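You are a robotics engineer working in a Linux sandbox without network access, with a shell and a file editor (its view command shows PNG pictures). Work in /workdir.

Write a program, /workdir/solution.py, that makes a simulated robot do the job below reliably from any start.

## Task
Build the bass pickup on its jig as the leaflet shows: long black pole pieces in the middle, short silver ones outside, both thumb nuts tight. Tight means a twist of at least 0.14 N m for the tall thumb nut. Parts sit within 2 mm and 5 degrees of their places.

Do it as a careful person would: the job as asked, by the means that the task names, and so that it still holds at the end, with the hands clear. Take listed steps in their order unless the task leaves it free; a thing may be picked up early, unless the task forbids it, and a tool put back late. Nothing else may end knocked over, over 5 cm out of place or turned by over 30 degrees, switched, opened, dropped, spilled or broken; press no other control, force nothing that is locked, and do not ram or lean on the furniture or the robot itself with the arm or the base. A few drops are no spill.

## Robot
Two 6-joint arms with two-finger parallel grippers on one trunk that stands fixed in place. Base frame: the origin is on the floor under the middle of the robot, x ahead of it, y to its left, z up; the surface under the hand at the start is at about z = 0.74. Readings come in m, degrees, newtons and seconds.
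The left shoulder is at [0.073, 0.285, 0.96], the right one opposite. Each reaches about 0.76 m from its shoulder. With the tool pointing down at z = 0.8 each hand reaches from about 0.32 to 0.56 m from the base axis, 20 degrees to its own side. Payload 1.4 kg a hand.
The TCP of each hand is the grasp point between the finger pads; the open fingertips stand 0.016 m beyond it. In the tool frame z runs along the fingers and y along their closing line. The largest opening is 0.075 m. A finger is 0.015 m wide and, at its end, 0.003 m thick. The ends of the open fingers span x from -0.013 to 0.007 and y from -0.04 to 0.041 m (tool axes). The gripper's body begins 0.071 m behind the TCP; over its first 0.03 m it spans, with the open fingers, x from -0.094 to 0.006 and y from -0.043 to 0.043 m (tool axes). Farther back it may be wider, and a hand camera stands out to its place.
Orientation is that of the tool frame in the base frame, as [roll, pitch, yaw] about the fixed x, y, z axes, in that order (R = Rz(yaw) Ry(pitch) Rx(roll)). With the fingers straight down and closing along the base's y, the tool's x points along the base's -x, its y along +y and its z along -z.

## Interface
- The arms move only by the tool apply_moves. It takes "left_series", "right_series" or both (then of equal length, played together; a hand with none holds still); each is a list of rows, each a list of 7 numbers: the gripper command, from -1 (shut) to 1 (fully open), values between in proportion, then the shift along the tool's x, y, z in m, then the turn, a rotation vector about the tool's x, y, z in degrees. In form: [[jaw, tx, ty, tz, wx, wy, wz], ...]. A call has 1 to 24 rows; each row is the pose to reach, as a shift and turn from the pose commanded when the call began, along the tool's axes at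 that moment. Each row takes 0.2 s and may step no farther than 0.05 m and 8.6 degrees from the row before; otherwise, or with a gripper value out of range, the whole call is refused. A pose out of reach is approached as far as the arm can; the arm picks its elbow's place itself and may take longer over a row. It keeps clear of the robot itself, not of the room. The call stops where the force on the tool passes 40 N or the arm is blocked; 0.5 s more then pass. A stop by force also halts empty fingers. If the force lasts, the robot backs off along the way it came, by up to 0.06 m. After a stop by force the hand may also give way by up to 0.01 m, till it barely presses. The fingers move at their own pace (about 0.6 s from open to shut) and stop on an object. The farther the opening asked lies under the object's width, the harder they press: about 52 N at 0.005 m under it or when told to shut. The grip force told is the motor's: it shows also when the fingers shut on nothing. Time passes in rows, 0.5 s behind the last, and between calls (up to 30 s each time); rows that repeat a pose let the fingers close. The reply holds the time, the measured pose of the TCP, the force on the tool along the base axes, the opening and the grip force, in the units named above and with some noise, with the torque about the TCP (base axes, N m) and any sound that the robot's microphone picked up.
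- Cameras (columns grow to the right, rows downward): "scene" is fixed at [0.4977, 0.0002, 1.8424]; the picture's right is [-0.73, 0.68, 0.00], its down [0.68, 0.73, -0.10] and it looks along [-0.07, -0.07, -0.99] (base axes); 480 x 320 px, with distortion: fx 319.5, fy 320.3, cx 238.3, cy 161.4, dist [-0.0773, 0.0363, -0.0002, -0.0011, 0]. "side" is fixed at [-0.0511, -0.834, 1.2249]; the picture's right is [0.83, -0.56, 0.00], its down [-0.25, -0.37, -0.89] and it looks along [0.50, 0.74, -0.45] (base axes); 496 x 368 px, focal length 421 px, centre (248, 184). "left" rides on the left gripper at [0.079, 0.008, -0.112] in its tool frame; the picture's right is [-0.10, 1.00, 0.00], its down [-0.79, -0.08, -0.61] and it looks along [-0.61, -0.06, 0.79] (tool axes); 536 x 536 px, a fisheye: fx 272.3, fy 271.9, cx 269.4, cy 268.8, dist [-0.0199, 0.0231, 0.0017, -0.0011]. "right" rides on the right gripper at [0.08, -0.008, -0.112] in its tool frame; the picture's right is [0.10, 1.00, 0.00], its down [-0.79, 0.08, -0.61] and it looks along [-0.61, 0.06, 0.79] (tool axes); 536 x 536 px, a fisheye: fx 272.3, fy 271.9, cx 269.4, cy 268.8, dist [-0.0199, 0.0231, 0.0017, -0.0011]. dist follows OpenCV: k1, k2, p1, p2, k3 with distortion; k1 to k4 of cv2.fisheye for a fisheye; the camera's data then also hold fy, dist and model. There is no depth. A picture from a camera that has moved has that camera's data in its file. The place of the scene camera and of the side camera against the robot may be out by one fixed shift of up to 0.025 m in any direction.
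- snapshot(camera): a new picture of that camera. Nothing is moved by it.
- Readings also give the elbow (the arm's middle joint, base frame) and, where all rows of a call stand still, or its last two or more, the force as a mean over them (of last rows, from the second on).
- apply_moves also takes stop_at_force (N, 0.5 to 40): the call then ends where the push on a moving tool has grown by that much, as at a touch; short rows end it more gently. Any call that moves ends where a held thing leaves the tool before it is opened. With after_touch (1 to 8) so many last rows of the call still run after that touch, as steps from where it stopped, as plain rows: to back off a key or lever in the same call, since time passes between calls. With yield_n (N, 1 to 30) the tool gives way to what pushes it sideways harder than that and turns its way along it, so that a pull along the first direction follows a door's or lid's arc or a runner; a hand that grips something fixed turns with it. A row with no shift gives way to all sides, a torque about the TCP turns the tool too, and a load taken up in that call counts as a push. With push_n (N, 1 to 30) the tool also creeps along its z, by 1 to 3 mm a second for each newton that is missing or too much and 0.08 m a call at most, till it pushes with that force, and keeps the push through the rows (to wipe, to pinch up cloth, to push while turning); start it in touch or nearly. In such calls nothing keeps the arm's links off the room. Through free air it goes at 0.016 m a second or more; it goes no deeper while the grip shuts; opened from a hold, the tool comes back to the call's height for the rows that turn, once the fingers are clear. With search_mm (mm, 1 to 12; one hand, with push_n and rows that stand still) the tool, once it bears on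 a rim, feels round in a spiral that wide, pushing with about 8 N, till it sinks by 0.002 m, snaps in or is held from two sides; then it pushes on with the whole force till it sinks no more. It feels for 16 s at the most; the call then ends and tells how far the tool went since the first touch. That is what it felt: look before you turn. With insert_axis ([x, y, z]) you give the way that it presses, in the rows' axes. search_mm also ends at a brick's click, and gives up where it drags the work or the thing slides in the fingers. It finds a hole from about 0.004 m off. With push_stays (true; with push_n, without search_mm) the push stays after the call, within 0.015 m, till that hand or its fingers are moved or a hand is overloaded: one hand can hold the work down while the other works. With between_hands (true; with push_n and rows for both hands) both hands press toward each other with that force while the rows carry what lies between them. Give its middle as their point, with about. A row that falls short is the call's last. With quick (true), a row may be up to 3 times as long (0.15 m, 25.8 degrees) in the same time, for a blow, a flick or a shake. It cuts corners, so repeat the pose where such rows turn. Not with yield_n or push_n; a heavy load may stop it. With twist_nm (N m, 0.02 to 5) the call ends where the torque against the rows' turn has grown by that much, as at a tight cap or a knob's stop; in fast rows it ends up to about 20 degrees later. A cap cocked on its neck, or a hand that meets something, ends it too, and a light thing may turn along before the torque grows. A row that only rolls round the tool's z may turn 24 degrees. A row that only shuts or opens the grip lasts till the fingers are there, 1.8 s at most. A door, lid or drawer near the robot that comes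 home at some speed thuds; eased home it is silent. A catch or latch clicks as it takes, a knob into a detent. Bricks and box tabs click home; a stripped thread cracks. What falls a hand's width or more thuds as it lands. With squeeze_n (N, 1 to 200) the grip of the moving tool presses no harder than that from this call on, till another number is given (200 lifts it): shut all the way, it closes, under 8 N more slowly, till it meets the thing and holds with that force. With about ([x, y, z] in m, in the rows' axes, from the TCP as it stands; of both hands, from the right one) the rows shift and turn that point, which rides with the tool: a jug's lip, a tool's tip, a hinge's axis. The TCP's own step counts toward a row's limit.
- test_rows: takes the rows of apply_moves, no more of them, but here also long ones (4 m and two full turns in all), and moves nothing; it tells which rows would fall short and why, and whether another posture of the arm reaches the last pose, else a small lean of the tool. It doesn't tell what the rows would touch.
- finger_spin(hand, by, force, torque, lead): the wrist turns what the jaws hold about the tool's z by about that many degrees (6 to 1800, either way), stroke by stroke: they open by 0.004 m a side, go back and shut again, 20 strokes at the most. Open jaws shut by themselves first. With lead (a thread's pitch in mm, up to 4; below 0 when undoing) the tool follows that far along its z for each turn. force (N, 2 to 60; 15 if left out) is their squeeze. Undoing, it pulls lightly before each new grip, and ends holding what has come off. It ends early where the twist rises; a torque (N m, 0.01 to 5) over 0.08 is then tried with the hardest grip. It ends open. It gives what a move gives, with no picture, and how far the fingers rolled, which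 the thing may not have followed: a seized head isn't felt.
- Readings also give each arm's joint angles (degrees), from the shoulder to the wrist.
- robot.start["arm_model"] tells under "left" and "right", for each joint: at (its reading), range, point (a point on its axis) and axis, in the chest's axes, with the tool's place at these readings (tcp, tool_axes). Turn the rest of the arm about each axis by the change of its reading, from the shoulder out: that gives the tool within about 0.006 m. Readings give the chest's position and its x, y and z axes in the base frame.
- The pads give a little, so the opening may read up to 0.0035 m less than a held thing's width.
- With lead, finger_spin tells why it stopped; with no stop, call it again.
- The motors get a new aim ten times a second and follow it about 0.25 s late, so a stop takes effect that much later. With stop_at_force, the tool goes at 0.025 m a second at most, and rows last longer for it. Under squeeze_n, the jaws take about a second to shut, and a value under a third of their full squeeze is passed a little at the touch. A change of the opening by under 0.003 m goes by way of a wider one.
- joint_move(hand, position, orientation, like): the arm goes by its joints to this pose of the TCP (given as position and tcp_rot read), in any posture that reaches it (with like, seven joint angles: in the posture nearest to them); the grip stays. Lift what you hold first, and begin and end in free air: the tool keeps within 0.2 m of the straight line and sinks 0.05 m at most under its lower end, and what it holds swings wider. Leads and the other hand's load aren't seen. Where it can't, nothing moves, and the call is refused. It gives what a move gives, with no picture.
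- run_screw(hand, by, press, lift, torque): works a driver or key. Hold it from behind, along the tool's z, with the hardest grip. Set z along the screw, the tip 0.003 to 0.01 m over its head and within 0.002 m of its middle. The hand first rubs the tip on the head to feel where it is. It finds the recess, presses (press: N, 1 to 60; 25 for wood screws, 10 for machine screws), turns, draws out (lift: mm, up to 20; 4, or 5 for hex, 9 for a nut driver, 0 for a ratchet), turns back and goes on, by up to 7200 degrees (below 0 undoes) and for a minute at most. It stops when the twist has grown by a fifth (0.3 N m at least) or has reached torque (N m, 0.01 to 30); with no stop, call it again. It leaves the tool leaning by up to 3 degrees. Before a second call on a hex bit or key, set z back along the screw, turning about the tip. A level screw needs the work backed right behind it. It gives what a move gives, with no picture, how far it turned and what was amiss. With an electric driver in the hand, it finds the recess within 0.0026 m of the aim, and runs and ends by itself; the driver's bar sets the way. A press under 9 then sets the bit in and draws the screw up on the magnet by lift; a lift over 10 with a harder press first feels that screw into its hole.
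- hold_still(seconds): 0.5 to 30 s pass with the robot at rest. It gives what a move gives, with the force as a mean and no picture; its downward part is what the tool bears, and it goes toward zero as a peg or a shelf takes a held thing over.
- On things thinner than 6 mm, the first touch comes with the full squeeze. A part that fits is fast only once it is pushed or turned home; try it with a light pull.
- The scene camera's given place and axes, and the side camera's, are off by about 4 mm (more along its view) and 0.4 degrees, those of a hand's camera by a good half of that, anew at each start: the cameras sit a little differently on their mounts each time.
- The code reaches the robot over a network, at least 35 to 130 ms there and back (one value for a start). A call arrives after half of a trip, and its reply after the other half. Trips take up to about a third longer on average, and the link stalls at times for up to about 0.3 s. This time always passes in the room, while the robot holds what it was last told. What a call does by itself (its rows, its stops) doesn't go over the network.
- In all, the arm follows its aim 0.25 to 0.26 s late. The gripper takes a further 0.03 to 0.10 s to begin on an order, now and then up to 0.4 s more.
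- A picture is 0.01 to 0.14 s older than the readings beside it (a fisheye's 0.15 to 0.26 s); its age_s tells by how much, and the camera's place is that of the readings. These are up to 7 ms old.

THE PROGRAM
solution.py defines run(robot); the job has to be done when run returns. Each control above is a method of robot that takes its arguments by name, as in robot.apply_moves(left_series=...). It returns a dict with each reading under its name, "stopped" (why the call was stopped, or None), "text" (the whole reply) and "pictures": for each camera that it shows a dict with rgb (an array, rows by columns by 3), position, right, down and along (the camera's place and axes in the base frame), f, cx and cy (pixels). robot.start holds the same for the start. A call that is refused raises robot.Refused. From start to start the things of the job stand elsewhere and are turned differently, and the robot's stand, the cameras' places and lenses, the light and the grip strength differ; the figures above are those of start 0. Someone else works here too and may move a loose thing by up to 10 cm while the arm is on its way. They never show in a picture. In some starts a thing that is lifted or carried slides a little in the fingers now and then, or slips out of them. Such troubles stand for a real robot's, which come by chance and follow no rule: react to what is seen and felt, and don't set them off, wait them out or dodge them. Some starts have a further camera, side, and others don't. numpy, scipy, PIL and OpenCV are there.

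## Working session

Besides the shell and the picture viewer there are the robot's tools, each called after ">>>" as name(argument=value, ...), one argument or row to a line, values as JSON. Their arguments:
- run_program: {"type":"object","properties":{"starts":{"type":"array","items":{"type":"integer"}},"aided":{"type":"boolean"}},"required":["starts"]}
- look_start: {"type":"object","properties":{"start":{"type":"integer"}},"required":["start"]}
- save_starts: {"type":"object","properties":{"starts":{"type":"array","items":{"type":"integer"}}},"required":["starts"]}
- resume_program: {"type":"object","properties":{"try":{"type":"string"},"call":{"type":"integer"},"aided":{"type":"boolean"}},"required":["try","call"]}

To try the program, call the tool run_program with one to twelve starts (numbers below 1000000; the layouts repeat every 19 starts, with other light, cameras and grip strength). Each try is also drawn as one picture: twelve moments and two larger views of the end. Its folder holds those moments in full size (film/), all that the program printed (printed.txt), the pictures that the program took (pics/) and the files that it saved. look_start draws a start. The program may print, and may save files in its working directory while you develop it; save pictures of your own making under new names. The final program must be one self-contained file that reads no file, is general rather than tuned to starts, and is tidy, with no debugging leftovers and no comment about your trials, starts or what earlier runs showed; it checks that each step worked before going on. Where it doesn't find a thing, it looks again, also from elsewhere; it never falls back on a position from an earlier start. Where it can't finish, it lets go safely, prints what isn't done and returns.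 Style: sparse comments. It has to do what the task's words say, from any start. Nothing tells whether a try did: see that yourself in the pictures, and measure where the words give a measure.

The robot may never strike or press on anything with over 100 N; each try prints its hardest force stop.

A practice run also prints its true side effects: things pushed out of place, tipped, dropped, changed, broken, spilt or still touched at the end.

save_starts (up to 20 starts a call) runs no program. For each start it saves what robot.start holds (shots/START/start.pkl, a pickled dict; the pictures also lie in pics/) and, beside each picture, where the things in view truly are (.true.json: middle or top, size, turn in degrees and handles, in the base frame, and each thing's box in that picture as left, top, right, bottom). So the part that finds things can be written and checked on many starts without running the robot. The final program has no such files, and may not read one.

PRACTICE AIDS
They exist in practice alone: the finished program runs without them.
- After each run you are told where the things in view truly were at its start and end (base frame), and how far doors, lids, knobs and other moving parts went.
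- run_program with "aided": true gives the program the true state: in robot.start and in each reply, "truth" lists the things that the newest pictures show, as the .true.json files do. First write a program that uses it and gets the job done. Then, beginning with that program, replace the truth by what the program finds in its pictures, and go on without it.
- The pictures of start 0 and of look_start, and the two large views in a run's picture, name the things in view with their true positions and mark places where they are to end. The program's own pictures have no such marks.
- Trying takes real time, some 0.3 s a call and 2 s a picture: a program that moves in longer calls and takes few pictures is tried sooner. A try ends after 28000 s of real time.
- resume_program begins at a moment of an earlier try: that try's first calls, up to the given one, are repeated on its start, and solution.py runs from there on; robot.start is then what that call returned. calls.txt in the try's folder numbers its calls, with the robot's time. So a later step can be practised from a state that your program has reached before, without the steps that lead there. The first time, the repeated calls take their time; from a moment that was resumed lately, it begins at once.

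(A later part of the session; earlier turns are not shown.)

>>> run_program(
  starts=[0,3,8,10,4,11,14,18,12,7,16,9],
  aided=true,
)

```text
start 0: the program ran to its end; ended at 117 s after 49 calls; force stops 0; side effects: none; picture: runs/022_start0/film.png
truly, at the start (base frame, m): pickup base plate middle [0.33, -0.014, 0.757], turned 71.0 degrees; ferrite bar middle [0.607, -0.028, 0.743], turned -126.0 degrees; maple spacer middle [0.462, 0.18, 0.757], turned 3.0 degrees; pickup coil middle [0.328, 0.077, 0.746], turned -64.0 degrees; maple spacer middle [0.466, 0.116, 0.757], turned 3.0 degrees; pickup coil middle [0.464, 0.296, 0.746], turned -90.0 degrees; short pole piece middle [0.405, -0.171, 0.752], turned -15.0 degrees; long pole piece middle [0.44, -0.298, 0.759], turned -69.0 degrees; long pole piece middle [0.461, -0.354, 0.759], turned -69.0 degrees; short pole piece middle [0.45, -0.326, 0.757], turned -69.0 degrees; short pole piece middle [0.472, -0.286, 0.757], turned -69.0 degrees; long pole piece middle [0.461, -0.258, 0.759], turned -69.0 degrees; long pole piece middle [0.482, -0.314, 0.759], turned -69.0 degrees; short pole piece middle [0.493, -0.342, 0.757], turned -69.0 degrees; pickup shell middle [0.69, -0.354, 0.751], turned 54.0 degrees; tall thumb nut middle [0.423, -0.515, 0.754], turned -147.0 degrees
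truly, at the end (base frame, m): pickup base plate middle [0.33, -0.014, 0.757], turned 71.0 degrees; ferrite bar middle [0.607, -0.028, 0.743], turned -126.0 degrees; maple spacer middle [0.462, 0.18, 0.757], turned 3.0 degrees; pickup coil middle [0.328, 0.077, 0.746], turned -64.0 degrees; maple spacer middle [0.466, 0.116, 0.757], turned 3.0 degrees; pickup coil middle [0.464, 0.296, 0.746], turned -90.0 degrees; short pole piece middle [0.405, -0.171, 0.752], turned -15.0 degrees; long pole piece middle [0.44, -0.298, 0.759], turned -69.0 degrees; long pole piece middle [0.461, -0.354, 0.759], turned -69.0 degrees; short pole piece middle [0.45, -0.326, 0.757], turned -69.0 degrees; short pole piece middle [0.472, -0.286, 0.757], turned -69.0 degrees; long pole piece middle [0.461, -0.258, 0.759], turned -69.0 degrees; long pole piece middle [0.482, -0.314, 0.759], turned -69.0 degrees; short pole piece middle [0.493, -0.342, 0.757], turned -69.0 degrees; pickup shell middle [0.685, -0.354, 0.751], turned 54.0 degrees; tall thumb nut middle [0.423, -0.515, 0.754], turned -147.0 degrees

start 3: the program ran to its end; ended at 148 s after 70 calls; force stops 0; side effects: none; picture: runs/022_start3/film.png
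truly, at the start (base frame, m): pickup base plate middle [0.433, 0.447, 0.749], turned 55.0 degrees; ferrite bar middle [0.566, 0.537, 0.743], turned -127.0 degrees; maple spacer middle [0.537, 0.405, 0.757], turned -2.0 degrees; pickup coil middle [0.416, 0.12, 0.746], turned -8.0 degrees; maple spacer middle [0.535, 0.34, 0.757], turned -2.0 degrees; pickup coil middle [0.662, 0.195, 0.746], turned 62.0 degrees; short pole piece middle [0.425, -0.005, 0.757], turned -70.0 degrees; long pole piece middle [0.435, -0.033, 0.759], turned -70.0 degrees; long pole piece middle [0.456, -0.089, 0.759], turned -70.0 degrees; short pole piece middle [0.446, -0.061, 0.757], turned -70.0 degrees; short pole piece middle [0.467, -0.021, 0.757], turned -70.0 degrees; long pole piece middle [0.457, 0.007, 0.759], turned -70.0 degrees; long pole piece middle [0.477, -0.049, 0.759], turned -70.0 degrees; short pole piece middle [0.488, -0.078, 0.757], turned -70.0 degrees; pickup shell middle [0.641, 0.03, 0.751], turned 93.0 degrees; tall thumb nut middle [0.509, -0.225, 0.754], turned -174.0 degrees
truly, at the end (base frame, m): pickup base plate middle [0.433, 0.447, 0.749], turned 55.0 degrees; ferrite bar middle [0.566, 0.537, 0.743], turned -127.0 degrees; maple spacer middle [0.537, 0.405, 0.757], turned -2.0 degrees; pickup coil middle [0.416, 0.12, 0.746], turned -8.0 degrees; maple spacer middle [0.535, 0.34, 0.757], turned -2.0 degrees; pickup coil middle [0.662, 0.194, 0.746], turned 62.0 degrees; long pole piece middle [0.456, -0.089, 0.759], turned -70.0 degrees; short pole piece middle [0.488, -0.078, 0.757], turned -70.0 degrees; pickup shell middle [0.64, 0.029, 0.751], turned 93.0 degrees; tall thumb nut middle [0.509, -0.225, 0.754], turned -174.0 degrees;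 tall thumb nut middle [0.613, -0.168, 0.754], turned 105.0 degrees; pole piece rack middle [0.456, -0.041, 0.746], turned -70.0 degrees; leaflet middle [0.832, 0.235, 0.873], turned -92.0 degrees; pickup parts board middle [0.599, 0.37, 0.747], turned -92.0 degrees

start 8: the program ran to its end; ended at 190 s after 84 calls; force stops 0; side effects: none; picture: runs/022_start8/film.png
truly, at the start (base frame, m): pickup base plate middle [0.311, 0.167, 0.749], turned 93.0 degrees; ferrite bar middle [0.621, 0.228, 0.757], turned 144.0 degrees; maple spacer middle [0.529, 0.227, 0.757], turned 2.0 degrees; pickup coil middle [0.343, 0.096, 0.746], turned 39.0 degrees; maple spacer middle [0.531, 0.162, 0.757], turned 2.0 degrees; pickup coil middle [0.74, 0.236, 0.746], turned 84.0 degrees; short pole piece middle [0.485, -0.224, 0.757], turned -55.0 degrees; long pole piece middle [0.502, -0.249, 0.759], turned -55.0 degrees; long pole piece middle [0.536, -0.298, 0.759], turned -55.0 degrees; short pole piece middle [0.519, -0.273, 0.757], turned -55.0 degrees; short pole piece middle [0.53, -0.229, 0.757], turned -55.0 degrees; long pole piece middle [0.675, -0.022, 0.754], turned -24.0 degrees; long pole piece middle [0.547, -0.254, 0.759], turned -55.0 degrees; short pole piece middle [0.564, -0.279, 0.757], turned -55.0 degrees; pickup shell middle [0.395, -0.105, 0.751], turned -179.0 degrees; tall thumb nut middle [0.623, -0.305, 0.754], turned 143.0 degrees
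truly, at the end (base frame, m): pickup base plate middle [0.311, 0.167, 0.749], turned 93.0 degrees; ferrite bar middle [0.621, 0.228, 0.757], turned 144.0 degrees; maple spacer middle [0.529, 0.227, 0.757], turned 2.0 degrees; pickup coil middle [0.343, 0.096, 0.746], turned 39.0 degrees; maple spacer middle [0.531, 0.162, 0.757], turned 2.0 degrees; pickup coil middle [0.739, 0.235, 0.746], turned 86.0 degrees; short pole piece middle [0.485, -0.224, 0.757], turned -55.0 degrees; long pole piece middle [0.502, -0.249, 0.759], turned -55.0 degrees; long pole piece middle [0.536, -0.298, 0.759], turned -55.0 degrees; short pole piece middle [0.519, -0.273, 0.757], turned -55.0 degrees; short pole piece middle [0.53, -0.229, 0.757], turned -55.0 degrees; long pole piece middle [0.675, -0.022, 0.754], turned -24.0 degrees; long pole piece middle [0.547, -0.254, 0.759], turned -55.0 degrees; short pole piece middle [0.564, -0.279, 0.757], turned -55.0 degrees; pickup shell middle [0.395, -0.105, 0.751], turned -179.0 degrees; tall thumb nut middle [0.623, -0.305, 0.754], turned 143.0 degrees

start 10: the program ran to its end; ended at 199 s after 89 calls; force stops 0; side effects: none; picture: runs/022_start10/film.png
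truly, at the start (base frame, m): pickup base plate middle [0.368, -0.003, 0.762], turned 148.0 degrees; ferrite bar middle [0.371, 0.289, 0.743], turned -123.0 degrees; maple spacer middle [0.515, 0.285, 0.757], turned 6.0 degrees; pickup coil middle [0.341, -0.009, 0.747], turned -147.0 degrees; maple spacer middle [0.522, 0.22, 0.757], turned 6.0 degrees; pickup coil middle [0.639, 0.048, 0.746], turned 24.0 degrees; short pole piece middle [0.412, -0.144, 0.757], turned -98.0 degrees; long pole piece middle [0.408, -0.173, 0.759], turned -98.0 degrees; long pole piece middle [0.4, -0.233, 0.759], turned -98.0 degrees; short pole piece middle [0.404, -0.203, 0.757], turned -98.0 degrees; short pole piece middle [0.442, -0.178, 0.757], turned -98.0 degrees; long pole piece middle [0.446, -0.148, 0.759], turned -98.0 degrees; long pole piece middle [0.438, -0.208, 0.759], turned -98.0 degrees; short pole piece middle [0.434, -0.237, 0.757], turned -98.0 degrees; pickup shell middle [0.57, -0.156, 0.751], turned -107.0 degrees; tall thumb nut middle [0.431, -0.325, 0.754], turned -138.0 degrees
truly, at the end (base frame, m): pickup base plate middle [0.5, 0.02, 0.769], turned 90.0 degrees; ferrite bar middle [0.371, 0.289, 0.743], turned -123.0 degrees; maple spacer middle [0.515, 0.285, 0.757], turned 6.0 degrees; pickup coil middle [0.341, -0.009, 0.746], turned -147.0 degrees; maple spacer middle [0.522, 0.22, 0.757], turned 6.0 degrees; pickup coil middle [0.642, 0.046, 0.746], turned 24.0 degrees; short pole piece middle [0.412, -0.144, 0.757], turned -98.0 degrees; long pole piece middle [0.408, -0.173, 0.759], turned -98.0 degrees; long pole piece middle [0.4, -0.233, 0.759], turned -98.0 degrees; short pole piece middle [0.404, -0.203, 0.757], turned -98.0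 degrees; short pole piece middle [0.442, -0.178, 0.757], turned -98.0 degrees; long pole piece middle [0.446, -0.148, 0.759], turned -98.0 degrees; long pole piece middle [0.438, -0.208, 0.759], turned -98.0 degrees; short pole piece middle [0.434, -0.237, 0.757], turned -98.0 degrees; pickup shell middle [0.57, -0.156, 0.751], turned -107.0 degrees; tall thumb nut middle [0.431, -0.325, 0.754], turned -138.0 degrees

start 4: the program ran to its end; ended at 118 s after 51 calls; force stops 0; side effects: none; picture: runs/022_start4/film.png
truly, at the start (base frame, m): pickup base plate middle [0.559, -0.023, 0.749], turned 48.0 degrees; ferrite bar middle [0.325, -0.111, 0.743], turned 38.0 degrees; maple spacer middle [0.437, 0.207, 0.757], turned 0.0 degrees; pickup coil middle [0.618, 0.246, 0.746], turned 83.0 degrees; maple spacer middle [0.437, 0.142, 0.757], turned 0.0 degrees; pickup coil middle [0.353, 0.247, 0.746], turned 63.0 degrees; short pole piece middle [0.529, -0.17, 0.757], turned -66.0 degrees; long pole piece middle [0.541, -0.197, 0.759], turned -66.0 degrees; long pole piece middle [0.565, -0.252, 0.759], turned -66.0 degrees; long pole piece middle [0.56, -0.156, 0.759], turned -66.0 degrees; long pole piece middle [0.584, -0.211, 0.759], turned -66.0 degrees; pickup shell middle [0.317, 0.009, 0.751], turned -100.0 degrees; tall thumb nut middle [0.405, -0.4, 0.754], turned -66.0 degrees; tall thumb nut middle [0.45, -0.349, 0.754], turned -12.0 degrees; pickup parts board middle [0.5, 0.175, 0.747], turned -90.0 degrees; pole piece rack middle [0.563, -0.204, 0.746], turned -66.0 degrees
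truly, at the end (base frame, m): pickup base plate middle [0.559, -0.023, 0.749], turned 48.0 degrees; ferrite bar middle [0.325, -0.111, 0.743], turned 38.0 degrees; maple spacer middle [0.437, 0.207, 0.757], turned 0.0 degrees; pickup coil middle [0.614, 0.247, 0.746], turned 82.0 degrees; maple spacer middle [0.437, 0.142, 0.757], turned 0.0 degrees; pickup coil middle [0.353, 0.247, 0.746], turned 63.0 degrees; short pole piece middle [0.529, -0.17, 0.757], turned -66.0 degrees; long pole piece middle [0.541, -0.197, 0.759], turned -66.0 degrees; long pole piece middle [0.565, -0.252, 0.759], turned -66.0 degrees; short pole piece middle [0.553, -0.225, 0.757], turned -66.0 degrees; short pole piece middle [0.572, -0.184, 0.757], turned -66.0 degrees; long pole piece middle [0.56, -0.156, 0.759], turned -66.0 degrees; long pole piece middle [0.584, -0.211, 0.759], turned -66.0 degrees; short pole piece middle [0.596, -0.238, 0.757], turned -66.0 degrees; pickup shell middle [0.317, 0.009, 0.751], turned -100.0 degrees; tall thumb nut middle [0.405, -0.4, 0.754], turned -66.0 degrees

start 11: the program ran to its end; ended at 327 s after 150 calls; force stops 0; side effects: none; picture: runs/022_start11/film.png
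truly, at the start (base frame, m): pickup base plate middle [0.533, 0.456, 0.749], turned 113.0 degrees; ferrite bar middle [0.65, -0.083, 0.743], turned -89.0 degrees; maple spacer middle [0.594, 0.245, 0.757], turned 3.0 degrees; pickup coil middle [0.398, 0.168, 0.746], turned 78.0 degrees; maple spacer middle [0.597, 0.18, 0.757], turned 3.0 degrees; pickup coil middle [0.572, 0.065, 0.746], turned -113.0 degrees; short pole piece middle [0.364, -0.11, 0.757], turned -95.0 degrees; long pole piece middle [0.361, -0.139, 0.759], turned -95.0 degrees; long pole piece middle [0.356, -0.199, 0.759], turned -95.0 degrees; short pole piece middle [0.358, -0.169, 0.757], turned -95.0 degrees; short pole piece middle [0.395, -0.142, 0.757], turned -95.0 degrees; long pole piece middle [0.419, 0.005, 0.754], turned -9.0 degrees; long pole piece middle [0.392, -0.172, 0.759], turned -95.0 degrees; short pole piece middle [0.39, -0.202, 0.757], turned -95.0 degrees; pickup shell middle [0.602, -0.234, 0.751], turned -75.0 degrees; tall thumb nut middle [0.42, -0.339, 0.754], turned 50.0 degrees
truly, at the end (base frame, m): pickup base plate middle [0.533, 0.456, 0.749], turned 113.0 degrees; ferrite bar middle [0.65, -0.083, 0.743], turned -89.0 degrees; maple spacer middle [0.594, 0.245, 0.757], turned 3.0 degrees; pickup coil middle [0.398, 0.168, 0.746], turned 78.0 degrees; maple spacer middle [0.597, 0.18, 0.757], turned 3.0 degrees; pickup coil middle [0.565, 0.069, 0.746], turned -113.0 degrees; short pole piece middle [0.364, -0.11, 0.757], turned -95.0 degrees; long pole piece middle [0.361, -0.139, 0.759], turned -95.0 degrees; long pole piece middle [0.356, -0.199, 0.759], turned -95.0 degrees; short pole piece middle [0.358, -0.169, 0.757], turned -95.0 degrees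; short pole piece middle [0.395, -0.142, 0.757], turned -95.0 degrees; long pole piece middle [0.419, 0.005, 0.754], turned -9.0 degrees; long pole piece middle [0.392, -0.172, 0.759], turned -95.0 degrees; short pole piece middle [0.39, -0.202, 0.757], turned -95.0 degrees; pickup shell middle [0.599, -0.234, 0.751], turned -75.0 degrees; tall thumb nut middle [0.42, -0.339, 0.754], turned 50.0 degrees

  File "solution.py", line 1649, in watch
    raise Mishap("the " + thing.kind + " has moved")
<run_path>.Mishap: the bar has moved

During handling of the above exception, another exception occurred:

Traceback (most recent call last):
  File "solution.py", line 2099, in run
    try: f(Spy(robot))
         ~^^^^^^^^^^^^
  File "solution.py", line 2147, in run
    trace('MISHAP', m)
    ~~~~~^^^^^^^^^^^^^
  File "solution.py", line 2060, in trace
    if LIMIT[0] < 0: raise SystemError('too many mishaps')
                     ^^^^^^^^^^^^^^^^^^^^^^^^^^^^^^^^^^^^^
SystemError: too many mishaps

start 14: the program ran to its end; ended at 188 s after 73 calls; force stops 0; side effects: none; picture: runs/022_start14/film.png
truly, at the start (base frame, m): pickup base plate middle [0.404, 0.117, 0.749], turned -136.0 degrees; ferrite bar middle [0.641, 0.414, 0.743], turned 66.0 degrees; maple spacer middle [0.448, 0.37, 0.757], turned -19.0 degrees; pickup coil middle [0.365, 0.5, 0.746], turned 59.0 degrees; maple spacer middle [0.427, 0.308, 0.757], turned -19.0 degrees; pickup coil middle [0.492, 0.602, 0.746], turned -156.0 degrees; short pole piece middle [0.379, -0.003, 0.757], turned -82.0 degrees; long pole piece middle [0.383, -0.032, 0.759], turned -82.0 degrees; long pole piece middle [0.391, -0.092, 0.759], turned -82.0 degrees; short pole piece middle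 [0.387, -0.062, 0.757], turned -82.0 degrees; short pole piece middle [0.416, -0.028, 0.757], turned -82.0 degrees; long pole piece middle [0.412, 0.002, 0.759], turned -82.0 degrees; long pole piece middle [0.42, -0.058, 0.759], turned -82.0 degrees; short pole piece middle [0.424, -0.087, 0.757], turned -82.0 degrees; pickup shell middle [0.541, -0.295, 0.751], turned -66.0 degrees; tall thumb nut middle [0.329, -0.275, 0.754], turned 25.0 degrees
truly, at the end (base frame, m): pickup base plate middle [0.404, 0.117, 0.749], turned -136.0 degrees; ferrite bar middle [0.641, 0.414, 0.743], turned 66.0 degrees; maple spacer middle [0.448, 0.37, 0.757], turned -19.0 degrees; pickup coil middle [0.365, 0.5, 0.746], turned 59.0 degrees; maple spacer middle [0.427, 0.308, 0.757], turned -19.0 degrees; pickup coil middle [0.492, 0.602, 0.746], turned -156.0 degrees; short pole piece middle [0.379, -0.003, 0.757], turned -82.0 degrees; long pole piece middle [0.383, -0.032, 0.759], turned -82.0 degrees; long pole piece middle [0.391, -0.092, 0.759], turned -82.0 degrees; short pole piece middle [0.387, -0.062, 0.757], turned -82.0 degrees; short pole piece middle [0.416, -0.028, 0.757], turned -82.0 degrees; long pole piece middle [0.412, 0.002, 0.759], turned -82.0 degrees; long pole piece middle [0.42, -0.058, 0.759], turned -82.0 degrees; short pole piece middle [0.424, -0.087, 0.757], turned -82.0 degrees; pickup shell middle [0.541, -0.295, 0.751], turned -66.0 degrees; tall thumb nut middle [0.329, -0.275, 0.754], turned 25.0 degrees

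start 18: the program ran to its end; ended at 60 s after 31 calls; force stops 0; side effects: none; picture: runs/022_start18/film.png
truly, at the start (base frame, m): pickup base plate middle [0.546, 0.345, 0.749], turned 88.0 degrees; ferrite bar middle [0.32, -0.051, 0.743], turned -34.0 degrees; maple spacer middle [0.372, 0.179, 0.757], turned 5.0 degrees; pickup coil middle [0.337, 0.299, 0.746], turned 178.0 degrees; maple spacer middle [0.377, 0.114, 0.757], turned 5.0 degrees; pickup coil middle [0.251, 0.13, 0.746], turned 3.0 degrees; short pole piece middle [0.341, -0.254, 0.757], turned -92.0 degrees; long pole piece middle [0.34, -0.284, 0.759], turned -92.0 degrees; long pole piece middle [0.338, -0.344, 0.759], turned -92.0 degrees; short pole piece middle [0.339, -0.314, 0.757], turned -92.0 degrees; short pole piece middle [0.374, -0.286, 0.757], turned -92.0 degrees; long pole piece middle [0.375, -0.256, 0.759], turned -92.0 degrees; long pole piece middle [0.373, -0.316, 0.759], turned -92.0 degrees; short pole piece middle [0.372, -0.346, 0.757], turned -92.0 degrees; pickup shell middle [0.564, -0.228, 0.751], turned -51.0 degrees; tall thumb nut middle [0.623, -0.504, 0.754], turned 137.0 degrees
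truly, at the end (base frame, m): pickup base plate middle [0.546, 0.345, 0.749], turned 88.0 degrees; ferrite bar middle [0.32, -0.051, 0.743], turned -34.0 degrees; maple spacer middle [0.372, 0.179, 0.757], turned 5.0 degrees; pickup coil middle [0.337, 0.299, 0.746], turned 178.0 degrees; maple spacer middle [0.377, 0.114, 0.757], turned 5.0 degrees; pickup coil middle [0.251, 0.13, 0.746], turned 3.0 degrees; short pole piece middle [0.341, -0.254, 0.757], turned -92.0 degrees; long pole piece middle [0.34, -0.284, 0.759], turned -92.0 degrees; long pole piece middle [0.338, -0.344, 0.759], turned -92.0 degrees; short pole piece middle [0.339, -0.314, 0.757], turned -92.0 degrees; short pole piece middle [0.374, -0.286, 0.757], turned -92.0 degrees; long pole piece middle [0.375, -0.256, 0.759], turned -92.0 degrees; long pole piece middle [0.373, -0.316, 0.759], turned -92.0 degrees; short pole piece middle [0.372, -0.346, 0.757], turned -92.0 degrees; pickup shell middle [0.564, -0.228, 0.751], turned -51.0 degrees; tall thumb nut middle [0.623, -0.504, 0.754], turned 137.0 degrees

start 12: the program ran to its end; ended at 144 s after 379 calls; force stops 0; side effects: none; picture: runs/022_start12/film.png
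truly, at the start (base frame, m): pickup base plate middle [0.575, 0.326, 0.749], turned 100.0 degrees; ferrite bar middle [0.333, 0.341, 0.743], turned -16.0 degrees; maple spacer middle [0.423, 0.196, 0.757], turned 2.0 degrees; pickup coil middle [0.314, 0.028, 0.746], turned -101.0 degrees; maple spacer middle [0.425, 0.131, 0.757], turned 2.0 degrees; pickup coil middle [0.293, 0.205, 0.746], turned -128.0 degrees; short pole piece middle [0.502, -0.205, 0.757], turned -60.0 degrees; long pole piece middle [0.517, -0.231, 0.759], turned -60.0 degrees; long pole piece middle [0.547, -0.283, 0.759], turned -60.0 degrees; short pole piece middle [0.532, -0.257, 0.757], turned -60.0 degrees; short pole piece middle [0.546, -0.214, 0.757], turned -60.0 degrees; long pole piece middle [0.531, -0.188, 0.759], turned -60.0 degrees; long pole piece middle [0.561, -0.24, 0.759], turned -60.0 degrees; short pole piece middle [0.576, -0.266, 0.757], turned -60.0 degrees; pickup shell middle [0.337, -0.191, 0.751], turned -128.0 degrees; tall thumb nut middle [0.443, -0.355, 0.754], turned -5.0 degrees
truly, at the end (base frame, m): pickup base plate middle [0.575, 0.326, 0.749], turned 100.0 degrees; ferrite bar middle [0.333, 0.341, 0.743], turned -16.0 degrees; maple spacer middle [0.423, 0.196, 0.757], turned 2.0 degrees; pickup coil middle [0.314, 0.028, 0.746], turned -101.0 degrees; maple spacer middle [0.425, 0.131, 0.757], turned 2.0 degrees; pickup coil middle [0.293, 0.205, 0.746], turned -128.0 degrees; long pole piece middle [0.517, -0.231, 0.759], turned -60.0 degrees; long pole piece middle [0.547, -0.283, 0.759], turned -60.0 degrees; short pole piece middle [0.532, -0.257, 0.757], turned -60.0 degrees; short pole piece middle [0.546, -0.214, 0.757], turned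 -60.0 degrees; long pole piece middle [0.531, -0.188, 0.759], turned -60.0 degrees; long pole piece middle [0.561, -0.24, 0.759], turned -60.0 degrees; short pole piece middle [0.576, -0.266, 0.757], turned -60.0 degrees; pickup shell middle [0.337, -0.191, 0.751], turned -128.0 degrees; tall thumb nut middle [0.443, -0.355, 0.754], turned -5.0 degrees; tall thumb nut middle [0.324, -0.336, 0.754], turned -111.0 degrees

start 7: the program ran to its end; ended at 141 s after 59 calls; force stops 0; side effects: none; picture: runs/022_start7/film.png
truly, at the start (base frame, m): pickup base plate middle [0.587, 0.491, 0.749], turned -24.0 degrees; ferrite bar middle [0.316, 0.37, 0.743], turned -7.0 degrees; maple spacer middle [0.433, 0.351, 0.757], turned 2.0 degrees; pickup coil middle [0.212, 0.325, 0.746], turned -7.0 degrees; maple spacer middle [0.436, 0.286, 0.757], turned 2.0 degrees; pickup coil middle [0.718, 0.471, 0.746], turned 9.0 degrees; short pole piece middle [0.328, 0.056, 0.757], turned -84.0 degrees; long pole piece middle [0.331, 0.026, 0.759], turned -84.0 degrees; long pole piece middle [0.338, -0.034, 0.759], turned -84.0 degrees; short pole piece middle [0.335, -0.004, 0.757], turned -84.0 degrees; short pole piece middle [0.365, 0.03, 0.757], turned -84.0 degrees; long pole piece middle [0.362, 0.06, 0.759], turned -84.0 degrees; long pole piece middle [0.369, 0.0, 0.759], turned -84.0 degrees; short pole piece middle [0.372, -0.03, 0.757], turned -84.0 degrees; pickup shell middle [0.348, -0.206, 0.751], turned -92.0 degrees; tall thumb nut middle [0.415, -0.268, 0.754], turned 121.0 degrees
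truly, at the end (base frame, m): pickup base plate middle [0.587, 0.491, 0.749], turned -24.0 degrees; ferrite bar middle [0.316, 0.37, 0.743], turned -7.0 degrees; maple spacer middle [0.433, 0.351, 0.757], turned 2.0 degrees; pickup coil middle [0.212, 0.325, 0.746], turned -7.0 degrees; maple spacer middle [0.436, 0.286, 0.757], turned 2.0 degrees; pickup coil middle [0.441, 0.474, 0.746], turned -1.0 degrees; pickup shell middle [0.348, -0.206, 0.751], turned -92.0 degrees; tall thumb nut middle [0.415, -0.268, 0.754], turned 121.0 degrees; tall thumb nut middle [0.478, -0.205, 0.754], turned 96.0 degrees; pickup parts board middle [0.498, 0.32, 0.747], turned -88.0 degrees; leaflet middle [0.737, 0.162, 0.873], turned -98.0 degrees

start 16: the program ran to its end; ended at 182 s after 98 calls; force stops 0; side effects: none; picture: runs/022_start16/film.png
truly, at the start (base frame, m): pickup base plate middle [0.636, 0.289, 0.763], turned -85.0 degrees; ferrite bar middle [0.336, -0.03, 0.743], turned -165.0 degrees; maple spacer middle [0.504, 0.265, 0.757], turned 3.0 degrees; pickup coil middle [0.298, 0.152, 0.746], turned -39.0 degrees; maple spacer middle [0.507, 0.2, 0.757], turned 3.0 degrees; pickup coil middle [0.615, 0.369, 0.746], turned -19.0 degrees; short pole piece middle [0.439, -0.139, 0.757], turned -75.0 degrees; long pole piece middle [0.446, -0.168, 0.759], turned -75.0 degrees; long pole piece middle [0.461, -0.226, 0.759], turned -75.0 degrees; short pole piece middle [0.454, -0.197, 0.757], turned -75.0 degrees; short pole piece middle [0.479, -0.159, 0.757], turned -75.0 degrees; long pole piece middle [0.472, -0.13, 0.759], turned -75.0 degrees; long pole piece middle [0.487, -0.188, 0.759], turned -75.0 degrees; short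 pole piece middle [0.494, -0.217, 0.757], turned -75.0 degrees; pickup shell middle [0.591, 0.025, 0.751], turned 145.0 degrees; tall thumb nut middle [0.389, -0.38, 0.754], turned 34.0 degrees
truly, at the end (base frame, m): pickup base plate middle [0.45, 0.02, 0.769], turned 90.0 degrees; ferrite bar middle [0.336, -0.03, 0.743], turned -165.0 degrees; maple spacer middle [0.502, 0.265, 0.757], turned 3.0 degrees; pickup coil middle [0.298, 0.152, 0.746], turned -39.0 degrees; maple spacer middle [0.506, 0.2, 0.757], turned 3.0 degrees; pickup coil middle [0.615, 0.369, 0.746], turned -19.0 degrees; short pole piece middle [0.439, -0.139, 0.757], turned -75.0 degrees; long pole piece middle [0.446, -0.168, 0.759], turned -75.0 degrees; long pole piece middle [0.461, -0.226, 0.759], turned -75.0 degrees; short pole piece middle [0.454, -0.197, 0.757], turned -75.0 degrees; short pole piece middle [0.479, -0.159, 0.757], turned -75.0 degrees; long pole piece middle [0.472, -0.13, 0.759], turned -75.0 degrees; long pole piece middle [0.487, -0.188, 0.759], turned -75.0 degrees; short pole piece middle [0.494, -0.217, 0.757], turned -75.0 degrees; pickup shell middle [0.591, 0.025, 0.751], turned 145.0 degrees; tall thumb nut middle [0.389, -0.38, 0.754], turned 34.0 degrees

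start 9: the program ran to its end; ended at 150 s after 55 calls; force stops 0; side effects: none; picture: runs/022_start9/film.png
truly, at the start (base frame, m): pickup base plate middle [0.459, 0.443, 0.749], turned -77.0 degrees; ferrite bar middle [0.426, 0.195, 0.743], turned 7.0 degrees; maple spacer middle [0.508, 0.281, 0.757], turned 11.0 degrees; pickup coil middle [0.324, 0.416, 0.746], turned -94.0 degrees; maple spacer middle [0.521, 0.217, 0.757], turned 11.0 degrees; pickup coil middle [0.366, 0.093, 0.746], turned -148.0 degrees; short pole piece middle [0.366, -0.023, 0.757], turned -103.0 degrees; long pole piece middle [0.359, -0.052, 0.759], turned -103.0 degrees; long pole piece middle [0.525, -0.196, 0.754], turned 33.0 degrees; short pole piece middle [0.352, -0.081, 0.757], turned -103.0 degrees; short pole piece middle [0.392, -0.06, 0.757], turned -103.0 degrees; long pole piece middle [0.399, -0.03, 0.759], turned -103.0 degrees; long pole piece middle [0.385, -0.089, 0.759], turned -103.0 degrees; short pole piece middle [0.379, -0.118, 0.757], turned -103.0 degrees; pickup shell middle [0.612, -0.053, 0.751], turned 69.0 degrees; tall thumb nut middle [0.346, -0.222, 0.754], turned -65.0 degrees
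truly, at the end (base frame, m): pickup base plate middle [0.459, 0.443, 0.749], turned -77.0 degrees; ferrite bar middle [0.426, 0.195, 0.743], turned 7.0 degrees; maple spacer middle [0.508, 0.281, 0.757], turned 11.0 degrees; pickup coil middle [0.324, 0.416, 0.746], turned -94.0 degrees; maple spacer middle [0.521, 0.217, 0.757], turned 11.0 degrees; pickup coil middle [0.366, 0.093, 0.746], turned -148.0 degrees; short pole piece middle [0.366, -0.023, 0.757], turned -103.0 degrees; long pole piece middle [0.359, -0.052, 0.759], turned -103.0 degrees; long pole piece middle [0.525, -0.196, 0.754], turned 33.0 degrees; short pole piece middle [0.352, -0.081, 0.757], turned -103.0 degrees; short pole piece middle [0.392, -0.06, 0.757], turned -103.0 degrees; long pole piece middle [0.399, -0.03, 0.759], turned -103.0 degrees; long pole piece middle [0.385, -0.089, 0.759], turned -103.0 degrees; short pole piece middle [0.379, -0.118, 0.757], turned -103.0 degrees; pickup shell middle [0.612, -0.053, 0.751], turned 69.0 degrees; tall thumb nut middle [0.346, -0.222, 0.754], turned -65.0 degrees
```

```bash
cd /workdir/runs; for s in 0 3 8 10 4 11 14 18 7 16 9; do echo "== $s"; grep -v "   see" 022_start$s/dbg.txt | sed -n '/surveyed/,$p' | grep -E "MISHAP|DONE|way|MOVED|missing|FAIL|found|search_at|width|grasp|  !|cpu" | cut -c1-170 | head -34; done
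```

```text
== 0
  32 way shell(688,-355,0.3,54,0.2) (<right w47@0 p45 y0 o54 c2.7>, <right w47@0 p45 y0 o54 c2.0>, array([ 0.39, -0.4 ]))
  44 grasp [ 0.48  0.28 -0.84 -0.34  0.56 -0.18]
  45 width 47.6
  46   ! apply_moves stopped in row 6 (right hand): the held thing left the tool; the commanded pose is now the measured one ['stopped in row 6 (right hand): the held thi
  47 MISHAP stopped in row 6 (right hand): the held thing left the tool
  49 cpu 63.0 real 415.9
== 3
  32 way coil(663,196,-0.1,62,0.1) (<left w47@0 p40 y180 o54 c2.2>, <left w47@0 p40 y180 o54 c1.7>, array([0.46, 0.23]))
  47 grasp [ 0.32  0.53 -0.26  0.48  1.21  0.31]
  48 width 47.2
  49   ! apply_moves stopped in row 5 (left hand): the held thing left the tool; the commanded pose is now the measured one ['stopped in row 5 (left hand): the held thing
  50 MISHAP stopped in row 5 (left hand): the held thing left the tool
  52 way shell(642,30,0.2,93,0.2) (<left w47@0 p45 y0 o54 c2.7>, <left w47@0 p45 y0 o54 c2.0>, array([0.44, 0.25]))
  65 grasp [ 0.44  0.57 -0.99  1.18  0.1   0.04]
  66 width 46.8
  67   ! apply_moves stopped in row 5 (left hand): the held thing left the tool; the commanded pose is now the measured one ['stopped in row 5 (left hand): the held thing
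  68 MISHAP stopped in row 5 (left hand): the held thing left the tool
  70 cpu 50.19 real 427.39
== 8
  43 missing bar 0
  43 search_at [ 0.18 -0.14  0.74] bar
  47 search_at [ 0.29 -0.17  0.74] bar
  51 search_at [0.29 0.   0.74] bar
  55 search_at [ 0.29 -0.34  0.74] bar
  59   found bar(208,-320,10.7,90,17.7) 0.56 -0.4437943 0.044958904
  59 way coil(739,238,-0.0,84,0.1) (<left w47@0 p50 y180 o54 c4.5>, <left w47@0 p50 y180 o54 c2.3>, array([0.56, 0.35]))
  79 grasp [ 0.26 -0.79 -1.21  0.09 -0.49  0.08]
  80 width 47.5
  81   ! apply_moves stopped in row 7 (left hand): the held thing left the tool; the commanded pose is now the measured one ['stopped in row 7 (left hand): the held thing
  82 MISHAP stopped in row 7 (left hand): the held thing left the tool
  84 cpu 96.35 real 593.72
== 10
  40 way plate(369,-4,13.8,148,0.5) <left w34@39 p20 y0 o48 c0.2> <left w34@39 p20 y0 o48 c0.6> False
  48 grasp [-0.12  1.01 -0.81  0.42  0.35  0.13]
  49 width 33.8
  65 DONE plate
  65 missing coil 1
  65 search_at [ 0.37 -0.    0.76] coil
  70   found coil(341,-10,1.5,33,0.2) 0.58 -0.8696983 0.099258125
  70 way coil(640,46,-0.2,24,0.2) (<left w47@0 p50 y180 o54 c3.5>, <left w47@0 p50 y180 o54 c2.3>, array([0.41, 0.1 ]))
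  84 grasp [-0.58 -0.15 -0.46 -0.57  0.36 -0.3 ]
  85 width 46.6
  86   ! apply_moves stopped in row 5 (left hand): the held thing left the tool; the commanded pose is now the measured one ['stopped in row 5 (left hand): the held thing
  87 MISHAP stopped in row 5 (left hand): the held thing left the tool
  89 cpu 92.62 real 618.06
== 4
  31 way coil(618,247,0.1,83,0.0) (<left w47@0 p30 y180 o54 c1.5>, <left w47@0 p30 y180 o54 c1.2>, array([0.26, 0.1 ]))
  46 grasp [ 0.47 -0.38 -0.59  0.06  0.36  0.15]
  47 width 47.9
  48   ! apply_moves stopped in row 5 (left hand): the held thing left the tool; the commanded pose is now the measured one ['stopped in row 5 (left hand): the held thing
  49 MISHAP stopped in row 5 (left hand): the held thing left the tool
  51 cpu 56.45 real 400.84
== 11
  39 missing rack 0
  39 search_at [ 0.47 -0.    0.74] rack
  43 search_at [0.65 0.   0.74] rack
  48 search_at [0.47 0.17 0.74] rack
  52 search_at [ 0.47 -0.17  0.74] rack
  57 search_at [0.29 0.   0.74] rack
  61 search_at [0.65 0.17 0.74] rack
  66 search_at [ 0.65 -0.17  0.74] rack
  71 search_at [0.29 0.17 0.74] rack
  76 search_at [ 0.29 -0.17  0.74] rack
  81   found rack(378,-156,0.0,85,0.1) 0.47 -0.7627265 0.3227052
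  81   found long pole(393,-172,4.9,85,0.9) 0.54 -1.2732391 0.05310619
  81 way coil(571,65,-0.2,68,0.2) (<left w47@0 p30 y180 o54 c1.6>, <left w47@0 p30 y180 o54 c1.2>, array([0.49, 0.2 ]))
  96 grasp [ 0.78 -0.27 -1.08  0.34  0.06 -0.22]
  97 width 47.9
  98   ! apply_moves stopped in row 6 (left hand): the held thing left the tool; the commanded pose is now the measured one ['stopped in row 6 (left hand): the held thing
  99 MISHAP stopped in row 6 (left hand): the held thing left the tool
 101 way shell(602,-234,0.3,105,0.4) (<right w47@0 p25 y0 o54 c1.1>, <right w47@0 p25 y0 o54 c1.0>, array([ 0.54, -0.22]))
 123 grasp [ 0.1   0.64 -0.69  0.19  1.93 -0.08]
 124 width 47.0
 125   ! apply_moves stopped in row 5 (right hand): the held thing left the tool; the commanded pose is now the measured one ['stopped in row 5 (right hand): the held thi
 126 MISHAP stopped in row 5 (right hand): the held thing left the tool
 128 way bar(649,-83,-0.3,91,0.1) (<right w69@0 p40 y180 o75 c1.9>, <right w69@0 p40 y180 o75 c1.0>, array([ 0.54, -0.17]))
 142 MISHAP the bar has moved
 143 way bar(654,-83,9.6,-90,13.2) (<right w69@0 p50 y0 o75 c3.3>, <right w69@0 p50 y180 o75 c1.7>, array([ 0.36, -0.02]))
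 145 MISHAP the bar has moved
 146 way bar(651,-81,-0.2,-89,0.9) (<right w69@0 p40 y0 o75 c3.0>, <right w69@0 p40 y180 o75 c1.0>, array([ 0.54, -0.17]))
 150 MISHAP the bar has moved
    if st: job.pick(t, st[1].take); job.lay_down(st[1].put, st[2] @ st[1].put.like); trace('MOVED', t)
    trace('MISHAP', m)
 150 cpu 134.32 real 799.35
== 14
  32 missing nut 1
  32 search_at [0.47 0.17 0.74] nut
  37 search_at [ 0.47 -0.    0.74] nut
  41 search_at [0.65 0.17 0.74] nut
  45 search_at [0.65 0.   0.74] nut
  50 search_at [0.29 0.17 0.74] nut
  55 search_at [0.47 0.34 0.74] nut
  59 search_at [0.29 0.   0.74] nut
  63 search_at [0.65 0.34 0.74] nut
  67 search_at [ 0.47 -0.17  0.74] nut
  72   found nut(332,-274,0.0,-0,0.1) 0.76 -0.6760604 0.9281541
  73 cpu 68.19 real 490.25
== 18
  31 cpu 55.57 real 394.69
== 7
  37 way coil(713,474,-2.5,9,1.3) (<left w21@26 p50 y180 o35 c2.5>, <left w21@26 p50 y180 o35 c1.7>, array([0.44, 0.48]))
  47 grasp [ 1.93  0.57 -0.32  0.38 -0.66 -0.07]
  48 width 19.8
  57 MOVED coil(440,476,-0.0,180,0.2)
  59 cpu 71.88 real 504.54
== 16
  35 way plate(631,290,13.7,95,20.9) <left w2@39 p50 y0 o16 c1.0> <left w2@39 p50 y0 o16 c1.7> (array([0.49, 0.4 ]), np.float64(59.99999999999999))
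  44 grasp [-0.23  0.98 -1.14  0.28  0.85 -0.03]
  45 width 1.7
  55 way plate(487,399,-0.1,60,0.2) <left w34@39 p15 y180 o48 c0.1> <left w34@39 p15 y0 o48 c0.2> False
  68 grasp [-0.6  -0.53 -0.65 -0.1   0.33 -0.07]
  69 width 33.6
  97 DONE plate
  98 cpu 102.89 real 581.12
== 9
  35 missing long pole 3
  35 search_at [ 0.37 -0.07  0.75] long pole
  39 search_at [0.29 0.   0.74] long pole
  43 search_at [ 0.47 -0.    0.74] long pole
  47 search_at [ 0.29 -0.17  0.74] long pole
  51 search_at [ 0.47 -0.17  0.74] long pole
  55   found long pole(525,-196,-0.0,0,0.0) 0.72 -1.3206142 -0.05914104
  55 cpu 84.9 real 532.79
```

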